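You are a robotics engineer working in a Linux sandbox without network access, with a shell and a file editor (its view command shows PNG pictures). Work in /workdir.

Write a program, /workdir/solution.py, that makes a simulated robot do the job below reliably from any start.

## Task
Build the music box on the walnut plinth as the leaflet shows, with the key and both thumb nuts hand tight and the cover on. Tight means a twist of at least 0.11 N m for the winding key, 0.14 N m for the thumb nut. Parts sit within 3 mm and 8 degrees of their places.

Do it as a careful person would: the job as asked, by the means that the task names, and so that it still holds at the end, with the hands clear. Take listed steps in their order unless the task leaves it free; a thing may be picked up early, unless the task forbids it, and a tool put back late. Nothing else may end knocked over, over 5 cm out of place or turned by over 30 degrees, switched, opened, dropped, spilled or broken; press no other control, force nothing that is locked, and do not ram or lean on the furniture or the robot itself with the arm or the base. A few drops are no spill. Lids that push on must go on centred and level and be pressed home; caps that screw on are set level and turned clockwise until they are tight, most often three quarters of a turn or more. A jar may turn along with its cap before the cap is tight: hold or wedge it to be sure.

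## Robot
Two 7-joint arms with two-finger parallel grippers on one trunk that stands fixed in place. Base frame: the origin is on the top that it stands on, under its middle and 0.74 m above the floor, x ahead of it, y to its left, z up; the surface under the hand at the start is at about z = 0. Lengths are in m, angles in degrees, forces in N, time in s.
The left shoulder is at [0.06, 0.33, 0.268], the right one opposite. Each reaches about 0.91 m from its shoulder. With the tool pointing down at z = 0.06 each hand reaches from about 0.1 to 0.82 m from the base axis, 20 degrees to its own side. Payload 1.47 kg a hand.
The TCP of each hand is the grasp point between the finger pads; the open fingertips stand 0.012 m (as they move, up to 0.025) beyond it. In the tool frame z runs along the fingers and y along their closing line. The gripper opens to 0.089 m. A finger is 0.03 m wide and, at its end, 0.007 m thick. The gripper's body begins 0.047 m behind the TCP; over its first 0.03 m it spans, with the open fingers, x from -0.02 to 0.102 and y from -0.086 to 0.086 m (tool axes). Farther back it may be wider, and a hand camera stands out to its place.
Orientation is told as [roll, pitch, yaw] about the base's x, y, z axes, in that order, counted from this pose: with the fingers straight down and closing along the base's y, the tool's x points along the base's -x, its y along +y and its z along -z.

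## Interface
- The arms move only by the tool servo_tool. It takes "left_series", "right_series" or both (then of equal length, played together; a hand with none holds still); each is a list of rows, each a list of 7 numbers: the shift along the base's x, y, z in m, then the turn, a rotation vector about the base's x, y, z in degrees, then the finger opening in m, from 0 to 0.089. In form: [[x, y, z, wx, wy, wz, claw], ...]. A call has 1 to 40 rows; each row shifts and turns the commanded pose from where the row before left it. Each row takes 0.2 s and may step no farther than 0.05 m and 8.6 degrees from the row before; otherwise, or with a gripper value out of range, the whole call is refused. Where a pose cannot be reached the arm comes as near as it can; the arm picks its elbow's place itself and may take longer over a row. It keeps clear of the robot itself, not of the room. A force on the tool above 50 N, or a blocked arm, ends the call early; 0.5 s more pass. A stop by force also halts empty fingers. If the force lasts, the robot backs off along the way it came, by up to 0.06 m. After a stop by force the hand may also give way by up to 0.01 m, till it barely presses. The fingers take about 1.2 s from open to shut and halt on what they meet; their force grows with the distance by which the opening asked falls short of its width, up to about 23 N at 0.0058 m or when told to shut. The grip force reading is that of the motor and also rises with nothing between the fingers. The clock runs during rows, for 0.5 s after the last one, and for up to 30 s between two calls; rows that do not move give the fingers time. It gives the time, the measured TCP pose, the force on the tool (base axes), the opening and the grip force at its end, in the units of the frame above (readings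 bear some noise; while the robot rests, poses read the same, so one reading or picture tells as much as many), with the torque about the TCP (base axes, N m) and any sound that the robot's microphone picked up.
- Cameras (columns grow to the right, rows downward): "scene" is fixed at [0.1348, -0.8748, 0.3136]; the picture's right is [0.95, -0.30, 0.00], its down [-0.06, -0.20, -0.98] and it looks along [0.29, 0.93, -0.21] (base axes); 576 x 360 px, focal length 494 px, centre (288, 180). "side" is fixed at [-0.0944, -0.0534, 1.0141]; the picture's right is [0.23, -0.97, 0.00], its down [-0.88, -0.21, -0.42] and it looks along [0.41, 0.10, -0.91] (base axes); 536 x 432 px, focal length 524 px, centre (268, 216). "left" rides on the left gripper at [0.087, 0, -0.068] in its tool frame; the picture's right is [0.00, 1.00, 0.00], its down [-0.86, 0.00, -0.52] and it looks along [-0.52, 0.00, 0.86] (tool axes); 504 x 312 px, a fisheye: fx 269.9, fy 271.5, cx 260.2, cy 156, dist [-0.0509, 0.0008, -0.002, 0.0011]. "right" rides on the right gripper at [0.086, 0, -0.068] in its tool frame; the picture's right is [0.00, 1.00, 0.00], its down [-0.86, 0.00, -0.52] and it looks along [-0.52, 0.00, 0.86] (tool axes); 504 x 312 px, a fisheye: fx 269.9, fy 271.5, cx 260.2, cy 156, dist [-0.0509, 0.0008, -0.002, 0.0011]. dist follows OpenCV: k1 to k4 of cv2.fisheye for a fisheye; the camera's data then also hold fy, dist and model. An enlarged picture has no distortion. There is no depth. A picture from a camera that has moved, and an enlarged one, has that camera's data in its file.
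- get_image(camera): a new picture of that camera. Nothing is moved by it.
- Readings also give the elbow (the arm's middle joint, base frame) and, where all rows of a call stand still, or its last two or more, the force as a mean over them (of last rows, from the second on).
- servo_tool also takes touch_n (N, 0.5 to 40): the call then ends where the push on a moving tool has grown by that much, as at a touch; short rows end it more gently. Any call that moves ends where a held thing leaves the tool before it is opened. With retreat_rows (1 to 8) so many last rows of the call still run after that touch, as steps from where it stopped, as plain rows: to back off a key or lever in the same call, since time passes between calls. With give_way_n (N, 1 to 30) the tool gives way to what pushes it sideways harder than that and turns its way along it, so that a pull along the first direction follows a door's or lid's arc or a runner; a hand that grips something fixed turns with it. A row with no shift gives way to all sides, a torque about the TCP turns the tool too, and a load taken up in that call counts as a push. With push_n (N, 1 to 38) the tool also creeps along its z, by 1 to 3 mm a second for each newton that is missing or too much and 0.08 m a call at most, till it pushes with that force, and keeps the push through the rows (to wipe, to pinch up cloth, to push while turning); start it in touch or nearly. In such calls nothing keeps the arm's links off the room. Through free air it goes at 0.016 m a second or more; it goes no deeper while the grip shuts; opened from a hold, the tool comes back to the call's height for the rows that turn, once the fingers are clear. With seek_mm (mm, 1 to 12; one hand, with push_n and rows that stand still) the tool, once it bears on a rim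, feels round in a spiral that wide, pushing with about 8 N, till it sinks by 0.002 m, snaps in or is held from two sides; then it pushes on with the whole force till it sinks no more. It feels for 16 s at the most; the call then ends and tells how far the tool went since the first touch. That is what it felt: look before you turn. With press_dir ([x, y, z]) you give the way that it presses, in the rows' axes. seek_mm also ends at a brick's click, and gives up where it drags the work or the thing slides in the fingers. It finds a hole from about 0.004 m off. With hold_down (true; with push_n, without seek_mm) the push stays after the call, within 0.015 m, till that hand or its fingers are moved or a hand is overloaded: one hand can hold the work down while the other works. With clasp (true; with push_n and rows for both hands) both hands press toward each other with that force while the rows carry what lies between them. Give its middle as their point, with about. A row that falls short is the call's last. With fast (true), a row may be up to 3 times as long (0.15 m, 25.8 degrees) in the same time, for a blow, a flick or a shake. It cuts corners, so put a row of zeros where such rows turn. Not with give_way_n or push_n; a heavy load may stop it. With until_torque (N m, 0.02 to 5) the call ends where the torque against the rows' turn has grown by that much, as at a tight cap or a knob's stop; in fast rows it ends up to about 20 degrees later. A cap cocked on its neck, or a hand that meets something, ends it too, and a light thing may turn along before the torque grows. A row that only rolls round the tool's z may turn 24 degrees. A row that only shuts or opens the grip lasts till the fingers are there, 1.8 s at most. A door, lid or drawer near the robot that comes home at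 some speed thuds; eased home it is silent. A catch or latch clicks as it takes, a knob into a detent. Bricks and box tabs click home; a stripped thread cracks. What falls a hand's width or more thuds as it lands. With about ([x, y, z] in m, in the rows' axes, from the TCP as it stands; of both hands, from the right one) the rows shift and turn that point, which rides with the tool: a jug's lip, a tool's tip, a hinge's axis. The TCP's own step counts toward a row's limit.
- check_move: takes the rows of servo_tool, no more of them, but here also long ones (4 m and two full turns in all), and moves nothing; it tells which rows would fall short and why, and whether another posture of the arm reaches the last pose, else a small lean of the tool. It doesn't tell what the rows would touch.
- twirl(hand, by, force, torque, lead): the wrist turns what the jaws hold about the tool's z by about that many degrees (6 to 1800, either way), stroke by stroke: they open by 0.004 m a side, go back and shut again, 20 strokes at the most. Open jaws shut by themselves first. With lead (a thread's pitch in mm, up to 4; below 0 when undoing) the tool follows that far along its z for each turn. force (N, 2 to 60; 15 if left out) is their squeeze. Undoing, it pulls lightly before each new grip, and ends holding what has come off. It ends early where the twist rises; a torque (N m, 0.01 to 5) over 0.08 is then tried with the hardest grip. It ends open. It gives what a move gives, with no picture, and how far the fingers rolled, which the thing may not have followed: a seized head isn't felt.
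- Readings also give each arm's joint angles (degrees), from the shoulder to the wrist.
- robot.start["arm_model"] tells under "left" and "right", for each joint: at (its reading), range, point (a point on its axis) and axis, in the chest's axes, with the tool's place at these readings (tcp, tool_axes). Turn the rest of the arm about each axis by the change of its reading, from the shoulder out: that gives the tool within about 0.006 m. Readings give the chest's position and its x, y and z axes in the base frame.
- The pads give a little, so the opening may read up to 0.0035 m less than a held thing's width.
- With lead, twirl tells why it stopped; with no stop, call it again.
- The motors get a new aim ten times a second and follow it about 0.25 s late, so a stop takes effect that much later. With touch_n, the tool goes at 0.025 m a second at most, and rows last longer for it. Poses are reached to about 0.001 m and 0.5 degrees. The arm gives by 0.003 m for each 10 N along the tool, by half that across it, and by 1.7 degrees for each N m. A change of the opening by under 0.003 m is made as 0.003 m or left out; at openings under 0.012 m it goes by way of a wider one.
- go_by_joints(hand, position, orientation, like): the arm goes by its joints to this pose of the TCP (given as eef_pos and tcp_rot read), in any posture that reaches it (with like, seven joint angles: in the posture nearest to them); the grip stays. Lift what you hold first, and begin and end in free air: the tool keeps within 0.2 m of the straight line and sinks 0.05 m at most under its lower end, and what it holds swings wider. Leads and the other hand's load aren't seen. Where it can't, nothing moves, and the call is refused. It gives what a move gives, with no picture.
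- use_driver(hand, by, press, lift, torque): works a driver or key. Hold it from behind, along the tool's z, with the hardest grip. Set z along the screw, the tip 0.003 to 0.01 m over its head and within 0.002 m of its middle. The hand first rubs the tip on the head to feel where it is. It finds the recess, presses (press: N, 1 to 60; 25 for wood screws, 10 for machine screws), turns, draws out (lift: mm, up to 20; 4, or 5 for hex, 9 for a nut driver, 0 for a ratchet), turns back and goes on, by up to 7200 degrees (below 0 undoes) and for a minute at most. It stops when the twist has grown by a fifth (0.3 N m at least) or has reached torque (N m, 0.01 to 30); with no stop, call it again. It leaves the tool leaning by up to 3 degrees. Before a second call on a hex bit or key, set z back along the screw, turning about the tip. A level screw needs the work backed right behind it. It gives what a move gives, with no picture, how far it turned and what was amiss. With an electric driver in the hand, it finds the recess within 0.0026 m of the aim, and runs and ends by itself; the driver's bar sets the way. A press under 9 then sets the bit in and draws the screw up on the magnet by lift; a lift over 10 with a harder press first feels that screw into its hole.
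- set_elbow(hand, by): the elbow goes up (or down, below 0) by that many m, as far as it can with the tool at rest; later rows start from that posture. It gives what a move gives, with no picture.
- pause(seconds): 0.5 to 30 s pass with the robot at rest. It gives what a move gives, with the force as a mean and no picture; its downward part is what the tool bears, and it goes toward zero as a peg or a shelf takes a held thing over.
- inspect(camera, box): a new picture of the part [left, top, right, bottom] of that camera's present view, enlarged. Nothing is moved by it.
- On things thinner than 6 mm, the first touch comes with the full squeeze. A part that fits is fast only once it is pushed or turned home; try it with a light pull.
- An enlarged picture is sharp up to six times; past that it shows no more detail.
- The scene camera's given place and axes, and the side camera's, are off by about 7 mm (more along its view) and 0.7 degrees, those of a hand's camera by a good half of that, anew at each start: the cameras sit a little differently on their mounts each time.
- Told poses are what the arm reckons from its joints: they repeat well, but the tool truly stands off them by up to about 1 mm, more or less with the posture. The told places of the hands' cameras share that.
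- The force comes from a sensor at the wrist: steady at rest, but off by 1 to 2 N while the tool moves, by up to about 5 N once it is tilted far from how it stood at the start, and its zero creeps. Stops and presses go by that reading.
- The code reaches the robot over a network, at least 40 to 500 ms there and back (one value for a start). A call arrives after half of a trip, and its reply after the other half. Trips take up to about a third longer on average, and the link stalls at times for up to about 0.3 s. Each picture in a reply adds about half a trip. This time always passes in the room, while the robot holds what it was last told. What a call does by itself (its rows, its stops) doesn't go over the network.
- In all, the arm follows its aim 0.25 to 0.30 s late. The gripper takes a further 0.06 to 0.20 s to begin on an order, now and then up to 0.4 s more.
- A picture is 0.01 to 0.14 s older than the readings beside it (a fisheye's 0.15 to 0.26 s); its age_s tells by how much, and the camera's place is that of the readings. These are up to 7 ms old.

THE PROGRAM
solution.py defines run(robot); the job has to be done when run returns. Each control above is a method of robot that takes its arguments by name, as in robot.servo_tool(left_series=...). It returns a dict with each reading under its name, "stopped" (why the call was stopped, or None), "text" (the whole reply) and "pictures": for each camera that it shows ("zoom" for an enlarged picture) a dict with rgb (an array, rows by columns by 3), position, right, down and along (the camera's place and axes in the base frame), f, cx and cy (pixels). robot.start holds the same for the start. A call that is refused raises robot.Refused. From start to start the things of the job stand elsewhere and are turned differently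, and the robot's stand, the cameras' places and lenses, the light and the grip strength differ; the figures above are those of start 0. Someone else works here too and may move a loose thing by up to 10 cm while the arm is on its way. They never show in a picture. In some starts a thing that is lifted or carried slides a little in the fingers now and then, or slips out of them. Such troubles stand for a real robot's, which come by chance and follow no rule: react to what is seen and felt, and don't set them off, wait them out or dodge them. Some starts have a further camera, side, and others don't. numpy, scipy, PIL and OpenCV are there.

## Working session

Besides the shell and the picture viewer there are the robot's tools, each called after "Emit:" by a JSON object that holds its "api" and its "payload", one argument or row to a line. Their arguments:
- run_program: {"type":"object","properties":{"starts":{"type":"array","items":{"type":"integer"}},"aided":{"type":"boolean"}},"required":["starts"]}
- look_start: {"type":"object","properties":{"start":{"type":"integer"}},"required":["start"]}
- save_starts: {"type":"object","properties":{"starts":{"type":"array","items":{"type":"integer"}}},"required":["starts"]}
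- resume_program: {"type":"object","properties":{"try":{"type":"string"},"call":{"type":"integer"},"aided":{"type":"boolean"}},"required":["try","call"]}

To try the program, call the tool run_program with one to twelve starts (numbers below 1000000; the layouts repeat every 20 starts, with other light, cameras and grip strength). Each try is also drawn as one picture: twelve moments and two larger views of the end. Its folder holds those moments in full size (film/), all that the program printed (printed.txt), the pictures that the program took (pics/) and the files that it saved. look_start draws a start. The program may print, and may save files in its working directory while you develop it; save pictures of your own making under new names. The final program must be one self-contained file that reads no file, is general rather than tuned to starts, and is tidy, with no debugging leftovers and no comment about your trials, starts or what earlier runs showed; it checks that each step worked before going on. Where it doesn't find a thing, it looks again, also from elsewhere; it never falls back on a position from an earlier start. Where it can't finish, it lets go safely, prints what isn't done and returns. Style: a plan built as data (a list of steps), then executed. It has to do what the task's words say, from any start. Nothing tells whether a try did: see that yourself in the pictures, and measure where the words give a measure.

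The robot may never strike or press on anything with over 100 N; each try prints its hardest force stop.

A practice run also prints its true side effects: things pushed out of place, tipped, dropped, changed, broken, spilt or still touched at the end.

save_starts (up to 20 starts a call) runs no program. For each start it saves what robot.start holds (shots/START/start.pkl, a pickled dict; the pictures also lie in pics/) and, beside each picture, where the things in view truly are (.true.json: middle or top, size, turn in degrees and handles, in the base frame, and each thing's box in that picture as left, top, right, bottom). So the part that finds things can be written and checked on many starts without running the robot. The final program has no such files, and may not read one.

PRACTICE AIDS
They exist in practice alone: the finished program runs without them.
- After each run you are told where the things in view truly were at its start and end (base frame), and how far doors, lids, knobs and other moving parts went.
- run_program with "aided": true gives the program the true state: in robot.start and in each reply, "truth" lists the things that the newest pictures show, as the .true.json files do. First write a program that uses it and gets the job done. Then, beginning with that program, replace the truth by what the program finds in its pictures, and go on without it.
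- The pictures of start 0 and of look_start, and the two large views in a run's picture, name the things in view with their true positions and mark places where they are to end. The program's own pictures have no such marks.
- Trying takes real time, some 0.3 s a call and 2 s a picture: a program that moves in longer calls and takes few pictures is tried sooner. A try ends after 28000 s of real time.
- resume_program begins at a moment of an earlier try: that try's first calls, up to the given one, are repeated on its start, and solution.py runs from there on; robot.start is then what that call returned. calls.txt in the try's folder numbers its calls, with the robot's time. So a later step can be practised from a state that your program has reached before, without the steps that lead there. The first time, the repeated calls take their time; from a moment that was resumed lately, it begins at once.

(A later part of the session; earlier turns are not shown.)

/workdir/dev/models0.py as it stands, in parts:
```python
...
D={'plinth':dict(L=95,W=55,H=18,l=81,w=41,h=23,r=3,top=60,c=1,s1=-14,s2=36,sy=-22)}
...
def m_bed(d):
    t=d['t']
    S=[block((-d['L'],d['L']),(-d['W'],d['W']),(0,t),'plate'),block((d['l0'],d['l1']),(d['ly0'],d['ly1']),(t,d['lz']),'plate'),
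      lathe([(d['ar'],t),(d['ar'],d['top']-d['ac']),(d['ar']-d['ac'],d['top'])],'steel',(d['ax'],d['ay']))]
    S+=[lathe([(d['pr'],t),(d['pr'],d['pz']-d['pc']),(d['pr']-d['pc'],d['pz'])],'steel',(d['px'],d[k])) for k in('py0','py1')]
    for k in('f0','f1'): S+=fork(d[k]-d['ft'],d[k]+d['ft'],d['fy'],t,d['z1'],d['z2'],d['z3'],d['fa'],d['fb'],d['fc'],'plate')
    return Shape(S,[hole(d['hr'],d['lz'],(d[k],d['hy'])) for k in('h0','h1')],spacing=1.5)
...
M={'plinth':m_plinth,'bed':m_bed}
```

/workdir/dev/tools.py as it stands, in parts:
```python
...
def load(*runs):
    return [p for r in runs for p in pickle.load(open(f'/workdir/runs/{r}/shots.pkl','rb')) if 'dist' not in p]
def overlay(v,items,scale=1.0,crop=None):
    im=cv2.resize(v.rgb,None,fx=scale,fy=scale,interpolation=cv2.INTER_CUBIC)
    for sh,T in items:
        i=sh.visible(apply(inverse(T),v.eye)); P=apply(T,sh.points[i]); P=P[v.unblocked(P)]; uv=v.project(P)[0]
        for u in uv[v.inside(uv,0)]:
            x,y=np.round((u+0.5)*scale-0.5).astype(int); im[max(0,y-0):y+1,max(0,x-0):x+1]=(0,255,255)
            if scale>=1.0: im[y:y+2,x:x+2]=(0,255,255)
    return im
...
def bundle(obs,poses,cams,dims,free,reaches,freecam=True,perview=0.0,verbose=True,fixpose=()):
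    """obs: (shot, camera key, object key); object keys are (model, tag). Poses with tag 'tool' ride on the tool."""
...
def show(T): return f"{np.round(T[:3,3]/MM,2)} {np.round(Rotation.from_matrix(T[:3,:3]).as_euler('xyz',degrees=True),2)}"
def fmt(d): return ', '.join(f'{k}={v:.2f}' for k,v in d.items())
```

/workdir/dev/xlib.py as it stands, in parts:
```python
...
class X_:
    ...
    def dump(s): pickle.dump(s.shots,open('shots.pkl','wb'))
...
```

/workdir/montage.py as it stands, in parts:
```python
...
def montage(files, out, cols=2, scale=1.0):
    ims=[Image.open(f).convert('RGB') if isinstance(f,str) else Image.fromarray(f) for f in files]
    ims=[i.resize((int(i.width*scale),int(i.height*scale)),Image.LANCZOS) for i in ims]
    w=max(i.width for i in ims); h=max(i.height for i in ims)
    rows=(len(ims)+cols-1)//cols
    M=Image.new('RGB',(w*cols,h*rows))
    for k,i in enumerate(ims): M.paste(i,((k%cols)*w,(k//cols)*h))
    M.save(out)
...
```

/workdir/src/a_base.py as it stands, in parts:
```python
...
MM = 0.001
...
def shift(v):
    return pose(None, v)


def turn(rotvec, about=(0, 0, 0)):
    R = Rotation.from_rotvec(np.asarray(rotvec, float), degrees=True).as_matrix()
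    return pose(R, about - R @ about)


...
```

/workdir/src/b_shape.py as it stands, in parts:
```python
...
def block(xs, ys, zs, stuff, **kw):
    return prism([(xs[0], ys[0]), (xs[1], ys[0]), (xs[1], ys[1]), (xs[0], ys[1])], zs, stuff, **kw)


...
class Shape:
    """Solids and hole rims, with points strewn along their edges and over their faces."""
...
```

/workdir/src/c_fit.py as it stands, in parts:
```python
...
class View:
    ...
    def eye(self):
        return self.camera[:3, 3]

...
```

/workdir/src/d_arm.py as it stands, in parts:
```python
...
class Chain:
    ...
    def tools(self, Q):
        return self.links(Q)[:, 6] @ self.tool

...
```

```bash
cd /workdir; cat dev/xlib.py dev/xj.py dev/e2.py dev/models0.py dev/tools.py dev/b1.py
```

```text
import numpy as np, pickle, time, os
from PIL import Image
from scipy.spatial.transform import Rotation as Rot
R0=np.diag([-1.,1,-1])
def rv(v): return Rot.from_rotvec(np.asarray(v,float),degrees=True).as_matrix()
def rpy(r): return Rot.from_euler('xyz',r,degrees=True).as_matrix()@R0
def torpy(R): return Rot.from_matrix(R@R0).as_euler('xyz',degrees=True).tolist()
CAMP=np.array([0.0865,0,-0.068]); ca=np.radians(31.16)
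CAMR=np.array([[0,1,0],[-np.cos(ca),0,-np.sin(ca)],[-np.sin(ca),0,np.cos(ca)]]).T
class X_:
    def __init__(s,robot):
        s.r=robot; s.last=robot.start; s.grip={h:robot.start[h+'_grip_width'] for h in('left','right')}; s.shots=[]
    def call(s,name,**k):
        t=time.time(); r=getattr(s.r,name)(**k)
        if 'left_eef_pos' in r: s.last=r
        s.dt=time.time()-t
        return r
    def pose(s,h): return np.array(s.last[h+'_eef_pos']), rpy(s.last[h+'_tcp_rot'])
    def rows(s,h,p,R,g=None,step=0.03,rstep=7):
        p0,Ra=s.pose(h)
        if g is not None: s.grip[h]=g
        d=np.array(p)-p0; w=Rot.from_matrix(R@Ra.T).as_rotvec(degrees=True)
        n=int(max(1,np.ceil(np.linalg.norm(d)/step),np.ceil(np.linalg.norm(w)/rstep)))
        return [[*(d/n),*(w/n),min(0.089,s.grip[h])]]*n
    def move(s,h,p,R=None,g=None,step=0.03,rstep=7,**k):
        if R is None: R=s.pose(h)[1]
        rows=s.rows(h,p,R,g,step,rstep)
        while rows:
            r=s.call('servo_tool',**{h+'_series':[list(map(float,x)) for x in rows[:40]]},**k); rows=rows[40:]
            if r['stopped']: print('stopped:',r['stopped']); break
        return r
    def setgrip(s,h,g):
        s.grip[h]=g
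        return s.call('servo_tool',**{h+'_series':[[0,0,0,0,0,0,g]]})
    def shot(s,h,name,at=None,zoom=3):
        if at is None:
            r=s.call('get_image',camera=h); p=r['pictures'][h]
        else:
            tp,tR=s.pose(h); c=(tR@CAMR).T@(np.array(at)-tp-tR@CAMP)
            rr=np.hypot(c[0],c[1]); th=np.arctan2(rr,c[2]); td=th*(1-0.0509*th**2)
            u=260.2+269.9*td*c[0]/max(rr,1e-9); v=156+271.5*td*c[1]/max(rr,1e-9)
            w,hh=252/zoom,156/zoom
            u=np.clip(u,w,504-w); v=np.clip(v,hh,312-hh)
            r=s.call('inspect',camera=h,box=[float(u-w),float(v-hh),float(u+w),float(v+hh)]); p=r['pictures']['zoom']
        p=dict(p); p['name']=name; p['hand']=h; p['tcp']=s.pose(h); p['text']=r['text']; p['width']=s.last[h+'_grip_width']; p['joints']=s.last[h+'_joint angles']; p['truth']=r.get('truth')
        s.shots.append(p); Image.fromarray(p['rgb']).save(name+'.png')
        return p
    def dump(s): pickle.dump(s.shots,open('shots.pkl','wb'))
    def state(s,h,tag=''):
        r=s.last
        print(tag,'t',r['time_s'],r[h+'_eef_pos'],r[h+'_tcp_rot'],'F',r[h+'_force'],'T',r[h+'_wrist_torque'],'w',r[h+'_grip_width'],r[h+'_grasp_force'],'q',r[h+'_joint angles'],r['stopped'],'%.2fs'%s.dt)
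def camto(at,dist,yaw,lean):
    """tool pose that puts the camera `dist` from `at`, looking at it; lean is the tool's pitch"""
    R=rv([0,0,yaw])@rv([0,lean,0])@R0
    c=np.array(at)-dist*(R@CAMR[:,2])
    return c-R@CAMP,R
def yawof(R):
    v=-R[:,0]; return np.degrees(np.arctan2(v[1],v[0]))
def path_rows(x,h,way):
    """way: list of (p, yaw, lean); long rows through them"""
    rows=[]; p0,Ra=x.pose(h); y0,l0=x.yl[h]
    for p,y,l in way:
        n=int(max(1,np.ceil(np.linalg.norm(np.array(p)-p0)/0.04),np.ceil(np.hypot(y-y0,l-l0)/8)))
        for i in range(1,n+1):
            R=rv([0,0,y0+(y-y0)*i/n])@rv([0,l0+(l-l0)*i/n,0])@R0
            rows.append([*((np.array(p)-p0)/n),*Rot.from_matrix(R@Ra.T).as_rotvec(degrees=True),x.grip[h]]); Ra=R
        p0=np.array(p); y0,l0=y,l
    return [list(map(float,r)) for r in rows]
def goto(x,h,p,yaw,lean,zsafe=0.17):
    if not hasattr(x,'yl'): x.yl={'left':(0,0),'right':(0,0)}
    p0=x.pose(h)[0]; z=max(zsafe,p[2])
    way=[([p0[0],p0[1],max(z,p0[2])],*x.yl[h]),([p[0],p[1],z],yaw,lean),(p,yaw,lean)]
    rows=path_rows(x,h,way)
    if len(rows)<=40:
        r=x.call('check_move',**{h+'_series':rows})
    else:
        big=[]
        for i in range(0,len(rows),2):
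            a=np.array(rows[i:i+2]); R=np.eye(3)
            for b in a: R=rv(b[3:6])@R
            big.append([*map(float,a[:,:3].sum(0)),*map(float,Rot.from_matrix(R).as_rotvec(degrees=True)),rows[0][6]])
        r=x.call('check_move',**{h+'_series':big})
    if 'every row' not in r['text']:
        print('skip',h,np.round(p,3),yaw,lean,r['text']); return False
    while rows:
        r=x.call('servo_tool',**{h+'_series':rows[:40]}); rows=rows[40:]
        if r['stopped']: print('STOPPED',r['stopped']); raise SystemExit
    x.yl[h]=(yaw,lean)
    x.call('pause',seconds=0.8)
    return True
def view(x,h,name,at,size,dist,yaw,lean):
    p,R=camto(at,dist,yaw,lean)
    L=[t for t in x.r.start['truth'] if 'leaflet' in t['name']][0]['centre']
    for q,rad in ((p,0.06),(p-0.1*R[:,2],0.09),(p-0.2*R[:,2],0.12),(p-0.28*R[:,2],0.12),(p+R@CAMP,0.03)):
        if q[0]+rad>L[0]-0.1+0.7*q[2] and abs(q[1]-L[1])<0.21+rad and q[2]-rad<0.27:
            print('leaflet',name,yaw,lean); return
    if goto(x,h,p,yaw,lean):
        z=min(12,504/(270*size/dist))
        x.shot(h,f'{name}_{h[0]}_{yaw}_{lean}',at,z); return True
class XJ(X_):
    def __init__(s,robot):
        super().__init__(robot)
        st=robot.start; chest=pose(np.array(st['chest axes']).T,st['chest position'])
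        s.ch={h:Chain(st['arm_model'][h],chest,sd) for h,sd in(('left',1),('right',-1))}
        s.L=[t for t in st['truth'] if 'leaflet' in t['name']][0]['centre']
    def clear(s,h,Q,floor=0.035):
        c=s.ch[h]; B=c.balls(Q)[:,5:]; r=c.ball_radius[5:]
        o='right' if h=='left' else 'left'
        OB=s.ch[o].balls(np.array([s.last[o+'_joint angles']]))[0]
        d=(np.linalg.norm(B[:,:,None]-OB,axis=-1)-s.ch[o].ball_radius).min(2)-r
        wall=0.52-B[...,1]-r
        leaf=np.maximum(np.maximum(((s.L[0]-0.1+0.7*B[...,2])-B[...,0])*0.82,B[...,2]-0.27),np.abs(B[...,1]-s.L[1])-0.22)-r
        mast=np.hypot(B[...,0]+0.2*B[...,2]-0.01,B[...,1])-0.06-r
        return np.minimum.reduce([d,wall,leaf,mast,B[...,2]-r-floor+0.02]).min(1)
    def jump(s,h,T):
        c=s.ch[h]; q0=np.array(s.last[h+'_joint angles']); Q=c.postures(T)
        if not len(Q): print('no ik'); return False
        cost=[]
        for q in Q:
            P=np.linspace(q0,q,20); cl=s.clear(h,P)
            cost.append(1e3*(cl[2:].min()<0.005)+np.abs(q-q0)[:6].sum()/100+20*max(0,0.05-cl[-1])+np.maximum(0,20-c.slack(q[None])).sum()/10+abs(q[2])/60+abs(q[4])/60)
        k=np.argmin(cost)
        if cost[k]>1e3: print('no clear path'); return False
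        t=s.last['time_s']
        try: r=s.call('go_by_joints',hand=h,position=T[:3,3].tolist(),orientation=torpy(T[:3,:3]),like=Q[k].tolist())
        except s.r.Refused as e: print('refused',e); return False
        print('jump',h,'dq',np.round(Q[k]-q0),'miss',np.round(r[h+'_joint angles']-Q[k],1),np.round((r[h+'_eef_pos']-T[:3,3])*1e3,1),'t %.1f real %.1f'%(r['time_s']-t,s.dt),r['stopped'],'|',r['text'].split('\n')[-1][:150])
        if r['stopped']: raise SystemExit
        return True
    def view(s,h,name,at,size,dist,yaw,lean):
        p,R=camto(at,dist,yaw,lean)
        up=max(0,0.16-p[2])
        if not len(s.ch[h].postures(pose(R,p))): return False
        if not s.jump(h,pose(R,p+[0,0,up])): print('skip',name,yaw,lean); return False
        if up:
            rows=s.rows(h,p,R)
            if 'every row' not in s.call('check_move',**{h+'_series':[list(map(float,r)) for r in rows]})['text']: return False
            s.move(h,p,R)
        s.call('pause',seconds=0.8)
        s.shot(h,f'{name}_{h[0]}_{yaw}_{lean}',at,min(12,504/(270*size/dist)))
        s.after=(h,p+[0,0,up],R) if up else None
        return True
    def rise(s):
        if s.after: s.move(*s.after)
def run(robot):
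    x=XJ(robot)
    try: main(x,robot)
    finally: x.dump()
def main(x,robot):
    T={}
    for t in robot.start['truth']: T.setdefault(t['name'],np.array(t['centre']))
    T.update({'fan governor':np.array([0.163,0.196,0.017]),'spring barrel':np.array([0.301,0.199,0.016]),'winding key':np.array([0.39,0.093,0.005])})
    x.jump('right',pose(R0,[0.35,-0.45,0.3]))
    h='left'
    for yaw,lean in ((0,-35),(0,0),(90,-30),(90,10),(180,0),(180,-25),(270,-25)):
        if x.view(h,'bed',T['bedplate'],0.17,0.19,yaw,lean):
            x.shot(h,f'bedA_{yaw}_{lean}',T['bedplate']+[0,0.045,0],5)
            x.shot(h,f'bedB_{yaw}_{lean}',T['bedplate']+[0,-0.05,0],5); x.rise()
    for n,k in (('barrel','spring barrel'),('key','winding key'),('gov','fan governor')):
        for yaw,lean in ((0,25),(0,-35),(45,-35),(90,-35),(135,-10),(180,-30),(240,-30)):
            if x.view(h,n,T[k],0.06,0.17,yaw,lean): x.rise()
    # the right gripper, seen by the left camera
    x.jump('left',pose(R0,[0.35,0.3,0.3]))
    for k,(yaw,g) in enumerate(((0,0.089),(0,0.022),(-90,0.089),(-90,0.022),(-90,0.0),(-180,0.03))):
        x.jump('right',pose(rv([0,0,yaw])@R0,[0.3,-0.12,0.2])); x.setgrip('right',g)
        if k==0: x.view('left','grip',np.array([0.3,-0.12,0.25]),0.3,0.3,-90,-50)
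        p=x.shot('left',f'gripper{k}',[0.3,-0.12,0.26],2); p['other']=x.pose('right'); p['otherwidth']=x.last['right_grip_width']
        p=x.shot('left',f'fingers{k}',[0.3,-0.12,0.21],4.5); p['other']=x.pose('right'); p['otherwidth']=x.last['right_grip_width']
    x.setgrip('right',0.089)
    x.jump('left',pose(R0,[0.35,0.35,0.3]))
    h='right'
    for yaw,lean in ((0,25),(0,-10),(-90,0),(-180,10),(-270,0)):
        if x.view(h,'plinth',T['walnut plinth']-[0,0,0.005],0.23,0.24,yaw,lean): x.shot(h,f'wide_{h[0]}_{yaw}_{lean}',T['walnut plinth'],1.7); x.rise()
    for n,at,size,dist in (('cyl',T['pinned cylinder'],0.11,0.19),('comb',T['steel comb'],0.09,0.19),('nut',np.array([0.264,-0.329,0.017]),0.05,0.18),('cover',T['clear cover'],0.22,0.24)):
        for yaw,lean in ((0,25),(0,0),(0,-30),(-90,-25),(-180,15),(-270,-25)):
            if x.view(h,n,at,size,dist,yaw,lean): x.rise()
def m_plinth(d):
    return Shape([block((-d['L'],d['L']),(-d['W'],d['W']),(0,d['H']),'walnut'),
      block((-d['l'],d['l']),(-d['w'],d['w']),(d['H'],d['h']),'walnut')]+
      [lathe([(d['r'],d['h']),(d['r'],d['top']-d['c']),(d['r']-d['c'],d['top'])],'steel',(d[k],d['sy'])) for k in('s1','s2')],spacing=2)
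D={'plinth':dict(L=95,W=55,H=18,l=81,w=41,h=23,r=3,top=60,c=1,s1=-14,s2=36,sy=-22)}
def fork(x0,x1,y,z0,z1,z2,z3,a,b,c,stuff):
    return [block((x0,x1),(y-a,y+a),(z0,z1),stuff)]+[prism([(y+s*b,z1),(y+s*a,z1),(y+s*a,z3),(y+s*c,z3),(y+s*b,z2)],(x0,x1),stuff,axes=(2,0,1)) for s in(1,-1)]
def m_bed(d):
    t=d['t']
    S=[block((-d['L'],d['L']),(-d['W'],d['W']),(0,t),'plate'),block((d['l0'],d['l1']),(d['ly0'],d['ly1']),(t,d['lz']),'plate'),
      lathe([(d['ar'],t),(d['ar'],d['top']-d['ac']),(d['ar']-d['ac'],d['top'])],'steel',(d['ax'],d['ay']))]
    S+=[lathe([(d['pr'],t),(d['pr'],d['pz']-d['pc']),(d['pr']-d['pc'],d['pz'])],'steel',(d['px'],d[k])) for k in('py0','py1')]
    for k in('f0','f1'): S+=fork(d[k]-d['ft'],d[k]+d['ft'],d['fy'],t,d['z1'],d['z2'],d['z3'],d['fa'],d['fb'],d['fc'],'plate')
    return Shape(S,[hole(d['hr'],d['lz'],(d[k],d['hy'])) for k in('h0','h1')],spacing=1.5)
D['bed']=dict(L=75,W=29,t=4,l0=-22,l1=44,ly0=-28,ly1=-17,lz=9,ar=3,top=30,ac=1.2,ax=-53,ay=6,pr=2,pz=12,pc=1,px=66,py0=-3,py1=12,f0=-30,f1=52,ft=1.5,fy=8,z1=16,z2=22,z3=26,fa=7.5,fb=2.5,fc=5,hr=3.3,h0=-14,h1=36,hy=-22)
M={'plinth':m_plinth,'bed':m_bed}
import pickle, sys, json, time, glob, os
for f in ('src/a_base.py','src/b_shape.py','src/c_fit.py','dev/models0.py'): exec(open('/workdir/'+f).read())
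sys.path.insert(0,'/workdir')
from montage import montage
np.set_printoptions(precision=3,suppress=True,linewidth=170)
def told(p):
    return pose(Rotation.from_matrix(np.column_stack([p['right'],p['down'],p['along']])).as_matrix(),p['position'])
def load(*runs):
    return [p for r in runs for p in pickle.load(open(f'/workdir/runs/{r}/shots.pkl','rb')) if 'dist' not in p]
def overlay(v,items,scale=1.0,crop=None):
    im=cv2.resize(v.rgb,None,fx=scale,fy=scale,interpolation=cv2.INTER_CUBIC)
    for sh,T in items:
        i=sh.visible(apply(inverse(T),v.eye)); P=apply(T,sh.points[i]); P=P[v.unblocked(P)]; uv=v.project(P)[0]
        for u in uv[v.inside(uv,0)]:
            x,y=np.round((u+0.5)*scale-0.5).astype(int); im[max(0,y-0):y+1,max(0,x-0):x+1]=(0,255,255)
            if scale>=1.0: im[y:y+2,x:x+2]=(0,255,255)
    return im
def rectify(v,T,z,ext,res=6,axes=(0,1,2),grid=5):
    xs=np.arange(ext[0],ext[1],1/res); ys=np.arange(ext[3],ext[2],-1/res)
    G=np.stack([*np.meshgrid(xs,ys),np.full((len(ys),len(xs)),z)],-1)[...,list(axes)]*MM
    im=sample(v.rgb,v.project(apply(T,G))[0]); o=im.copy()
    for x in range(int(np.ceil(ext[0]/grid))*grid,int(ext[1]),grid):
        cv2.line(o,(int((x-ext[0])*res),0),(int((x-ext[0])*res),9999),(0,255,255),1)
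        if x%(2*grid)==0: cv2.putText(im,str(x),(int((x-ext[0])*res)+1,10),0,0.35,(255,255,255)); cv2.putText(o,str(x),(int((x-ext[0])*res)+1,10),0,0.35,(255,255,255))
    for y in range(int(np.ceil(ext[2]/grid))*grid,int(ext[3]),grid):
        cv2.line(o,(0,int((ext[3]-y)*res)),(9999,int((ext[3]-y)*res)),(0,255,255),1)
        if y%(2*grid)==0: cv2.putText(im,str(y),(1,int((ext[3]-y)*res)),0,0.35,(255,255,255)); cv2.putText(o,str(y),(1,int((ext[3]-y)*res)),0,0.35,(255,255,255))
    return cv2.addWeighted(im,0.72,o,0.28,0)
def bundle(obs,poses,cams,dims,free,reaches,freecam=True,perview=0.0,verbose=True,fixpose=()):
    """obs: (shot, camera key, object key); object keys are (model, tag). Poses with tag 'tool' ride on the tool."""
    views={id(p):View(p,np.eye(4)) for p,_,_ in obs}
    off=getattr(bundle,'off',{}); bundle.off=off
    for reach in np.array(reaches)*MM:
        cols={}; n=0
        def col(k,m,sp):
            nonlocal n
            if k not in cols: cols[k]=(n,m,np.broadcast_to(sp,m)); n+=m
            return cols[k][0]
        shapes={m:M[m](dims[m]) for m in {o[0] for _,_,o in obs}}; dS={}
        for m,sh in shapes.items():
            for k in free.get(m,()):
                d=dict(dims[m]); d[k]+=0.01; s2=M[m](d); a,b,*_=s2.edges(); e=sh.edge_of
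                dS[m,k]=(a[e]+(b-a)[e]*sh.share[:,None]-sh.points)/0.01/MM
        blocks=[]
        for p,c,o in obs:
            v=views[id(p)]; key=(c,tuple(np.round(p['position'],3))); v.camera=twist(off.get(key,np.zeros(6)),p['position'])@told(p)@cams[c]
            sh=shapes[o[0]]; T=poses[o]; e=Edges(v,sh,T,reach,p.get('others',()),most=1500)
            if not len(e.index): continue
            Js=[(col(o,6,[1e-7]*6 if o in fixpose else [.01]*3+[.2]*3),e.jacobian(apply(T,sh.middle)))]
            Jc=-e.jacobian(v.eye)
            if freecam: Js.append((col(c,6,[.01]*3+[.02]*3),Jc@np.kron(np.eye(2),v.camera[:3,:3])))
            if perview: Js.append((col(key,6,[perview*MM]*3+[perview*1e-3]*3),Jc))
            for k in free.get(o[0],()): Js.append((col((o[0],'dim',k),1,.002),((dS[o[0],k][e.index]@T[:3,:3].T)*e.gradient).sum(1)[:,None]))
            blocks.append((e,np.concatenate([np.arange(i,i+J.shape[1]) for i,J in Js]),np.hstack([J for _,J in Js])))
        pr=np.concatenate([sp for _,_,sp in cols.values()])**-2.0; x=np.zeros(n); x0=np.zeros(n)
        for k,(i,m,_) in cols.items():
            if k in off: x0[i:i+6]=off[k]
        for s in reach*np.array([.6,.5,.4,.3,.25,.2,.2]):
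            H=np.diag(pr); g=-pr*x0; ss=0; sw=0
            for e,i,J in blocks:
                t,w=e.match(J@x[i],s); ss+=w@(t-J@x[i])**2; sw+=w.sum(); w=w/EDGE_NOISE**2
                H[np.ix_(i,i)]+=J.T@(J*w[:,None]); g[i]+=J.T@(t*w)
            x=np.linalg.solve(H,g)
        for k,(i,m,_) in cols.items():
            if k in poses: poses[k]=twist(x[i:i+6],apply(poses[k],shapes[k[0]].middle))@poses[k]
            elif k in cams: cams[k]=cams[k]@twist(x[i:i+6],np.zeros(3))
            elif m==1: dims[k[0]][k[2]]+=x[i]/MM
            else: off[k]=off.get(k,np.zeros(6))+x[i:i+6]
        if verbose: print('reach',reach,'rms %.3f'%(np.sqrt(ss/sw)/MM),'inl %.2f'%(sw/sum(e.weights.sum() for e,_,_ in blocks)))
    for p,c,o in obs:
        key=(c,tuple(np.round(p['position'],3))); views[id(p)].camera=twist(off.get(key,np.zeros(6)),p['position'])@told(p)@cams[c]
    return views
def show(T): return f"{np.round(T[:3,3]/MM,2)} {np.round(Rotation.from_matrix(T[:3,:3]).as_euler('xyz',degrees=True),2)}"
def fmt(d): return ', '.join(f'{k}={v:.2f}' for k,v in d.items())
exec(open('/workdir/dev/tools.py').read())
S=load('005_start15','007_start15')
obs=[(p,p['hand'],('plinth',0)) for p in S if p['name'].startswith('plinth')]
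poses={('plinth',0):shift([0.3,-0.02,0])@turn([0,0,-90])}; cams={'left':np.eye(4),'right':np.eye(4)}
V=bundle(obs,poses,cams,D,{'plinth':['H','l','w','h','s1','s2','sy']},[10,10,8,6,5,4,3,3,2,2,1])
print(fmt(D['plinth'])); print([show(T) for T in (*poses.values(),*cams.values())])
montage([overlay(V[id(p)],[(m_plinth(D['plinth']),poses[o])]) for p,c,o in obs][:12],'/tmp/m1.png',4,0.9)
pickle.dump((poses,cams,D),open('/tmp/b1.pkl','wb'))
```

```bash
cd /workdir; cat montage.py; ls runs/007_start15/*.png | xargs -n1 basename | tr '\n' ' '; echo; ls runs/005_start15/*.png | xargs -n1 basename | tr '\n' ' '; cat shots/15/pics/000_scene.true.json | head -c 3000; python3 montage.py /tmp/m.png 3 1 $(ls runs/007_start15/bed_*.png | head -6)
```

```text
import sys
from PIL import Image
def montage(files, out, cols=2, scale=1.0):
    ims=[Image.open(f).convert('RGB') if isinstance(f,str) else Image.fromarray(f) for f in files]
    ims=[i.resize((int(i.width*scale),int(i.height*scale)),Image.LANCZOS) for i in ims]
    w=max(i.width for i in ims); h=max(i.height for i in ims)
    rows=(len(ims)+cols-1)//cols
    M=Image.new('RGB',(w*cols,h*rows))
    for k,i in enumerate(ims): M.paste(i,((k%cols)*w,(k//cols)*h))
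    M.save(out)
if __name__=='__main__':
    montage(sys.argv[4:], sys.argv[1], int(sys.argv[2]), float(sys.argv[3]))
barrel_l_0_25.png barrel_l_135_-10.png barrel_l_180_-30.png barrel_l_240_-30.png barrel_l_45_-35.png barrel_l_90_-35.png bedA_0_0.png bedA_180_-25.png bedA_180_0.png bedA_270_-25.png bedA_90_-30.png bedA_90_10.png bedB_0_0.png bedB_180_-25.png bedB_180_0.png bedB_270_-25.png bedB_90_-30.png bedB_90_10.png bed_l_0_0.png bed_l_180_-25.png bed_l_180_0.png bed_l_270_-25.png bed_l_90_-30.png bed_l_90_10.png comb_r_-180_15.png comb_r_-270_-25.png comb_r_-90_-25.png comb_r_0_0.png comb_r_0_25.png cover_r_-180_15.png cover_r_-270_-25.png cover_r_-90_-25.png cover_r_0_0.png cover_r_0_25.png cyl_r_-180_15.png cyl_r_-270_-25.png cyl_r_-90_-25.png cyl_r_0_0.png cyl_r_0_25.png film.png fingers0.png fingers1.png fingers2.png fingers3.png fingers4.png fingers5.png gov_l_0_25.png gov_l_135_-10.png gov_l_180_-30.png gov_l_240_-30.png gov_l_90_-35.png gripper0.png gripper1.png gripper2.png gripper3.png gripper4.png gripper5.png key_l_0_-35.png key_l_0_25.png key_l_135_-10.png key_l_180_-30.png key_l_240_-30.png key_l_45_-35.png key_l_90_-35.png nut_r_-270_-25.png nut_r_-90_-25.png nut_r_0_0.png nut_r_0_25.png plinth_r_-180_10.png plinth_r_-270_0.png plinth_r_-90_0.png plinth_r_0_-10.png plinth_r_0_25.png wide_r_-180_10.png wide_r_-270_0.png wide_r_-90_0.png wide_r_0_-10.png wide_r_0_25.png 
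bedA_180_10.png bedA_270_-25.png bedB_180_10.png bedB_270_-25.png bed_l_180_10.png bed_l_270_-25.png film.png plinth_l_0_-30.png plinth_l_0_0.png plinth_l_0_31.png plinth_l_180_10.png plinth_l_270_-25.png plinth_l_270_10.png plinth_l_90_-30.png plinth_l_90_10.png wide_l_0_-30.png wide_l_0_0.png wide_l_0_31.png wide_l_180_10.png wide_l_270_-25.png wide_l_270_10.png wide_l_90_-30.png wide_l_90_10.png {"time_s": 0.0, "things": [{"name": "walnut plinth", "centre": [0.3, -0.02, 0.03], "size": [0.19, 0.11, 0.06], "yaw": -90.0, "tilt": 0, "foot_top_z": [0.0, 0.06], "box": [263, 186, 324, 239]}, {"name": "bedplate", "centre": [0.373, 0.22, 0.032], "size": [0.15, 0.058, 0.03], "yaw": -90.0, "tilt": 0, "foot_top_z": [0.017, 0.047], "box": [297, 142, 327, 174]}, {"name": "spring barrel", "centre": [0.301, 0.199, 0.016], "size": [0.033, 0.031, 0.016], "yaw": -13.0, "tilt": 0, "foot_top_z": [0.008, 0.024], "box": [277, 160, 290, 171]}, {"name": "pinned cylinder", "centre": [0.322, -0.24, 0.024], "size": [0.088, 0.022, 0.022], "yaw": -87.0, "tilt": 0, "foot_top_z": [0.013, 0.035], "box": [305, 249, 327, 285]}, {"name": "fan governor", "centre": [0.163, 0.196, 0.017], "size": [0.014, 0.026, 0.034], "yaw": -13.0, "tilt": 0, "foot_top_z": [0.0, 0.034], "box": [224, 160, 233, 176]}, {"name": "steel comb", "centre": [0.329, -0.343, 0.021], "size": [0.07, 0.028, 0.01], "yaw": -87.0, "tilt": 0, "foot_top_z": [0.016, 0.026], "box": [317, 293, 346, 331]}, {"name": "clear cover", "centre": [0.409, -0.28, 0.047], "size": [0.17, 0.09, 0.077], "yaw": -87.0, "tilt": 0, "foot_top_z": [0.008, 0.085], "box": [334, 228, 424, 327]}, {"name": "winding key", "centre": [0.39, 0.093, 0.005], "size": [0.034, 0.012, 0.023], "yaw": -15.0, "tilt": 105, "foot_top_z": [-0.003, 0.014], "box": [317, 182, 332, 191]},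 {"name": "thumb nut", "centre": [0.353, -0.147, 0.009], "size": [0.022, 0.022, 0.018], "yaw": 67.0, "tilt": 0, "foot_top_z": [0.0, 0.018], "box": [319, 236, 332, 249]}, {"name": "thumb nut", "centre": [0.264, -0.329, 0.017], "size": [0.022, 0.022, 0.018], "yaw": -87.0, "tilt": 0, "foot_top_z": [0.008, 0.026], "box": [278, 299, 294, 317]}, {"name": "movement board", "centre": [0.325, 0.22, 0.009], "size": [0.2, 0.19, 0.017], "yaw": -90.0, "tilt": 0, "foot_top_z": [0.0, 0.017], "box": [255, 150, 335, 186]}, {"name": "music box leaflet", "centre": [0.59, 0.0, 0.133], "size": [0.42, 0.193, 0.265], "yaw": -88.0, "tilt": 0, "foot_top_z": [0.0, 0.265], "box": [355, 63, 529, 264]}, {"name": "cover board", "centre": [0.347, -0.284, 0.016], "size": [0.22, 0.23, 0.031], "yaw": -87.0, "tilt": 0, "foot_top_z": [0.0, 0.031], "box": [257, 248, 432, 355]}, {"name": "pen pot", "centre": [0.65, 0.48, 0.049], "size": [0.08, 0.08, 0.098], "yaw": -70.0, "tilt": 0, "foot_top_z": [0.0, 0.098], "box": [374, 97, 400, 133]}]}
```

View /tmp/m.png

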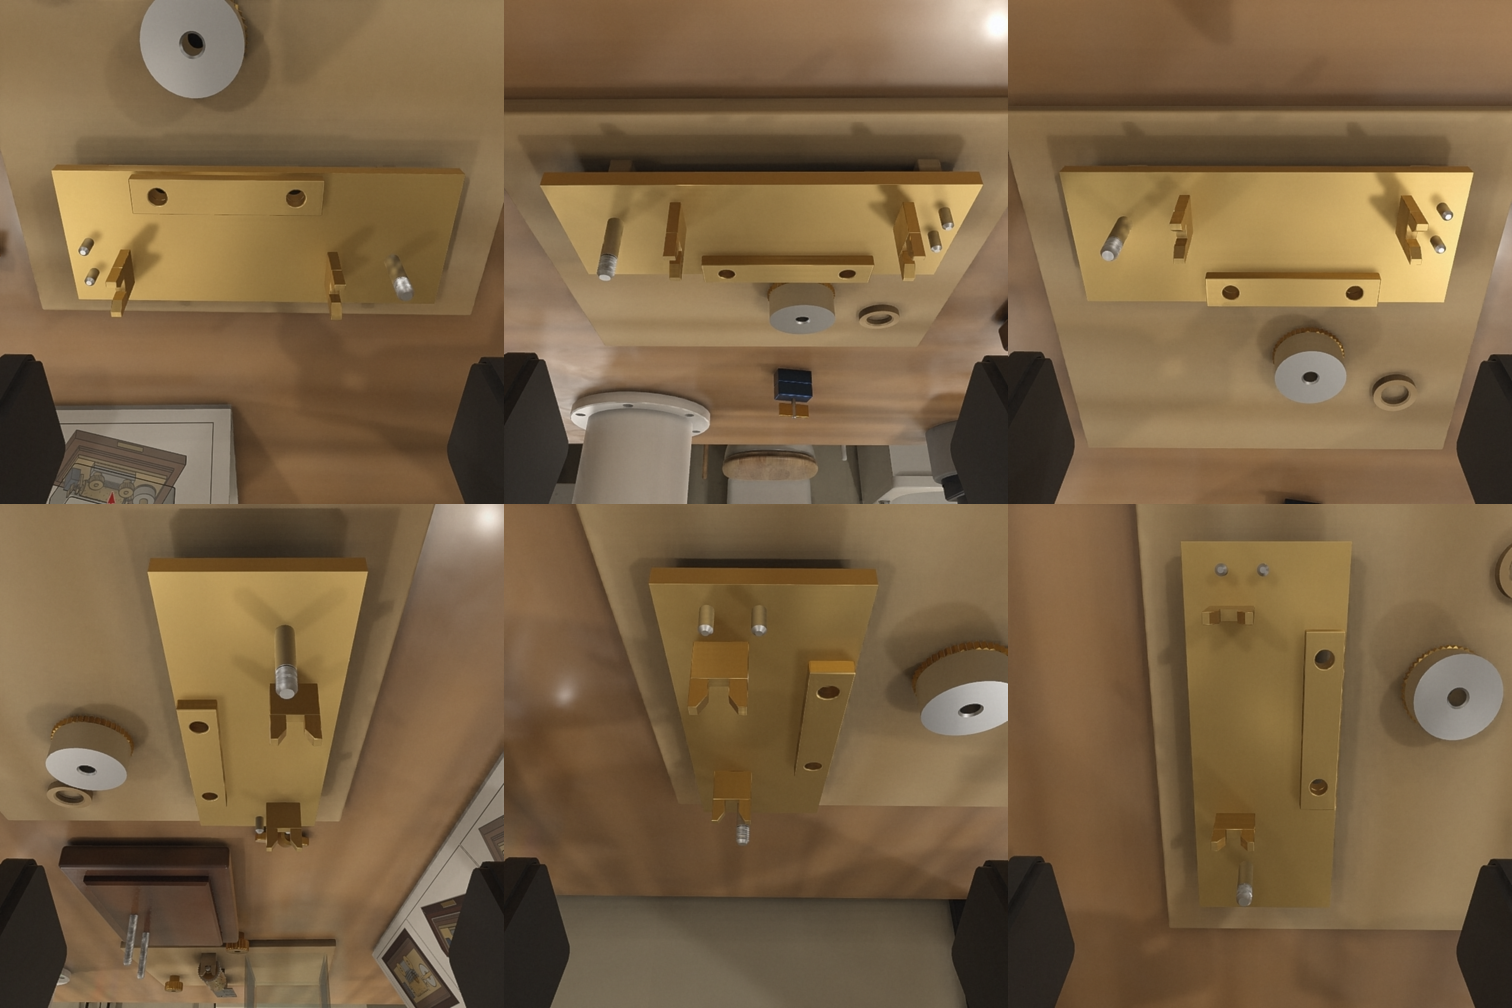

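```bash
cd /workdir; cat > dev/b2.py <<'EOF'
exec(open('/workdir/dev/tools.py').read())
S=load('005_start15','007_start15')
obs=[(p,p['hand'],('bed',0)) for p in S if p['name'].startswith('bed')]
poses={('bed',0):shift([0.373,0.22,0.017])@turn([0,0,-90])}; cams={'left':np.eye(4),'right':np.eye(4)}
full=M['bed']
M['bed']=lambda d: Shape([block((-d['L'],d['L']),(-d['W'],d['W']),(0,d['t']),'plate')],spacing=1.5)
V=bundle([o for o in obs if o[0]['name'].startswith('bed_')],poses,cams,D,{},[10,10,8,6,5,4,3,3,2,2,1,1])
print([show(T) for T in (*poses.values(),*cams.values())])
M['bed']=full
V=bundle(obs,poses,cams,D,{'bed':[k for k in D['bed'] if k not in('L','W')]},[3,3,3,2,2,2,1.5,1,1,.7,.7])
print(fmt(D['bed'])); print([show(T) for T in (*poses.values(),*cams.values())])
ob=[o for o in obs if not o[0]['name'].startswith('bed_')][4:]
montage([overlay(V[id(p)],[(m_bed(D['bed']),poses[o])]) for p,c,o in ob][:12],'/tmp/m1.png',4,0.9)
pickle.dump((poses,cams,D),open('/tmp/b2.pkl','wb'))
EOF
time python3 dev/b2.py
```

```text
reach 0.01 rms 0.616 inl 0.75
reach 0.01 rms 0.608 inl 0.75
reach 0.008 rms 0.487 inl 0.74
reach 0.006 rms 0.443 inl 0.74
reach 0.005 rms 0.420 inl 0.74
reach 0.004 rms 0.408 inl 0.72
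reach 0.003 rms 0.387 inl 0.69
reach 0.003 rms 0.379 inl 0.69
reach 0.002 rms 0.299 inl 0.62
reach 0.002 rms 0.308 inl 0.62
reach 0.001 rms 0.144 inl 0.55
reach 0.001 rms 0.141 inl 0.55
['[372.98 219.81  19.9 ] [  0.14   0.07 -89.95]', '[-0.19  0.3   1.49] [ 0.24 -0.5  -0.33]', '[0. 0. 0.] [0. 0. 0.]']
reach 0.003 rms 0.261 inl 0.58
reach 0.003 rms 0.222 inl 0.67
reach 0.003 rms 0.222 inl 0.68
reach 0.002 rms 0.159 inl 0.67
reach 0.002 rms 0.159 inl 0.67
reach 0.002 rms 0.158 inl 0.67
reach 0.0015 rms 0.140 inl 0.65
reach 0.001 rms 0.129 inl 0.62
reach 0.001 rms 0.129 inl 0.63
reach 0.0007 rms 0.124 inl 0.60
reach 0.0007 rms 0.124 inl 0.60
L=75.00, W=29.00, t=5.92, l0=-23.87, l1=45.94, ly0=-27.90, ly1=-14.21, lz=10.63, ar=3.00, top=29.91, ac=1.05, ax=-54.02, ay=7.90, pr=0.00, pz=12.75, pc=-0.03, px=64.82, py0=-0.92, py1=13.04, f0=-29.97, f1=52.00, ft=1.90, fy=9.19, z1=19.02, z2=23.65, z3=25.12, fa=5.18, fb=-0.04, fc=-0.01, hr=3.41, h0=-14.02, h1=36.03, hy=-21.09
['[373.03 219.83  17.81] [ -0.01   0.06 -90.11]', '[ 0.04 -0.14  1.54] [ 0.15 -0.57 -0.18]', '[0. 0. 0.] [0. 0. 0.]']
real	0m8.261s
user	0m8.688s
sys	0m1.027s
```

View /tmp/m1.png

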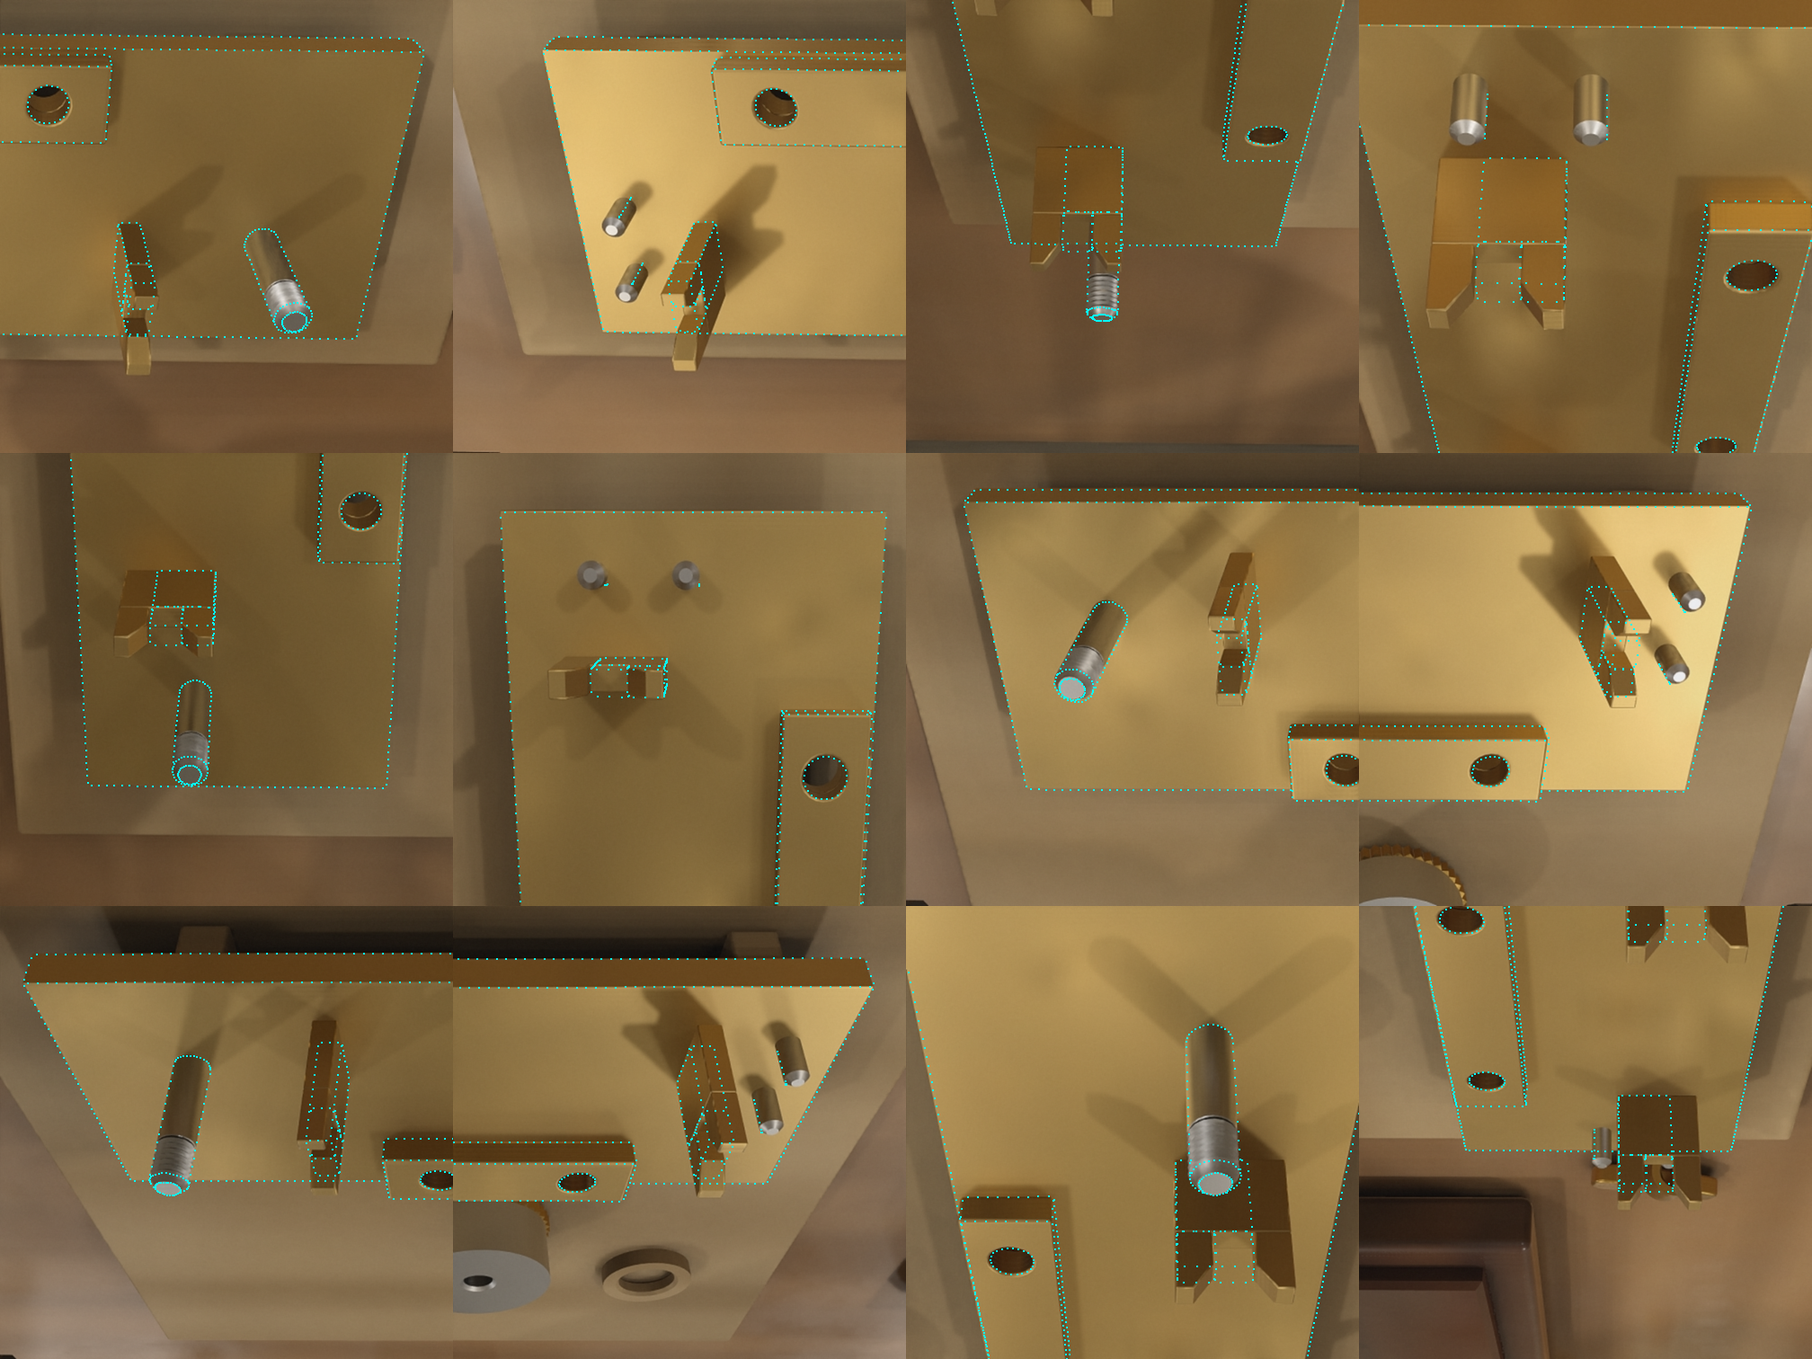

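```bash
cd /workdir; cat > dev/b3.py <<'EOF'
exec(open('/workdir/dev/tools.py').read())
S=load('005_start15','007_start15')
poses,cams,D=pickle.load(open('/tmp/b2.pkl','rb'))
obs=[(p,p['hand'],('bed',0)) for p in S if p['name'].startswith('bed')]
D['bed'].update(fy=12,fa=8,fb=2.8,fc=5.6,z1=19,z2=24,z3=28.5,pr=2,px=65,py0=1,py1=15,pz=15,pc=1)
V=bundle(obs,poses,cams,D,{'bed':[k for k in D['bed'] if k not in('L','W')]},[1.5,1.5,1,1,.7,.7,.5,.5],perview=0.4)
print(fmt(D['bed'])); print([show(T) for T in (*poses.values(),*cams.values())])
for k,v in bundle.off.items(): print(k,v[:3]/MM,np.degrees(v[3:]))
ob=[o for o in obs if not o[0]['name'].startswith('bed_')][4:]
montage([overlay(V[id(p)],[(m_bed(D['bed']),poses[o])]) for p,c,o in ob][:12],'/tmp/m1.png',4,0.9)
pickle.dump((poses,cams,D),open('/tmp/b3.pkl','wb'))
EOF
time python3 dev/b3.py
```

```text
reach 0.0015 rms 0.104 inl 0.69
reach 0.0015 rms 0.102 inl 0.70
reach 0.001 rms 0.095 inl 0.68
reach 0.001 rms 0.095 inl 0.68
reach 0.0007 rms 0.094 inl 0.66
reach 0.0007 rms 0.094 inl 0.66
reach 0.0005 rms 0.093 inl 0.64
reach 0.0005 rms 0.093 inl 0.64
L=75.00, W=29.00, t=5.94, l0=-23.80, l1=45.97, ly0=-27.89, ly1=-14.18, lz=10.70, ar=2.99, top=29.96, ac=1.04, ax=-54.02, ay=7.98, pr=1.98, pz=13.99, pc=1.01, px=66.02, py0=1.01, py1=15.01, f0=-30.01, f1=52.00, ft=1.94, fy=12.03, z1=19.00, z2=24.89, z3=28.85, fa=7.91, fb=2.97, fc=5.62, hr=3.41, h0=-14.02, h1=36.02, hy=-21.06
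['[372.96 219.84  17.86] [  0.06   0.06 -90.03]', '[-0.14 -0.07  1.5 ] [ 0.15 -0.52 -0.24]', '[0. 0. 0.] [0. 0. 0.]']
('left', (np.float64(0.372), np.float64(0.378), np.float64(0.138))) [-0.028  0.066  0.011] [-0.    -0.    -0.001]
('left', (np.float64(0.442), np.float64(0.219), np.float64(0.21))) [-0.007  0.037 -0.031] [-0.     0.001 -0.002]
('left', (np.float64(0.274), np.float64(0.22), np.float64(0.196))) [-0.137 -0.044 -0.195] [-0.001  0.002 -0.001]
('left', (np.float64(0.373), np.float64(0.053), np.float64(0.124))) [ 0.021  0.031 -0.053] [-0.001  0.     0.   ]
('left', (np.float64(0.372), np.float64(0.151), np.float64(0.209))) [0.015 0.075 0.007] [ 0.002  0.001 -0.   ]
('left', (np.float64(0.471), np.float64(0.22), np.float64(0.196))) [-0.023 -0.088  0.192] [0.001 0.001 0.005]
('left', (np.float64(0.531), np.float64(0.219), np.float64(0.138))) [0.06  0.045 0.138] [ 0.     0.    -0.001]
('left', (np.float64(0.373), np.float64(0.378), np.float64(0.139))) [ 0.1   -0.123 -0.069] [ 0.    -0.001 -0.   ]
real	0m6.052s
user	0m6.755s
sys	0m0.611s
```

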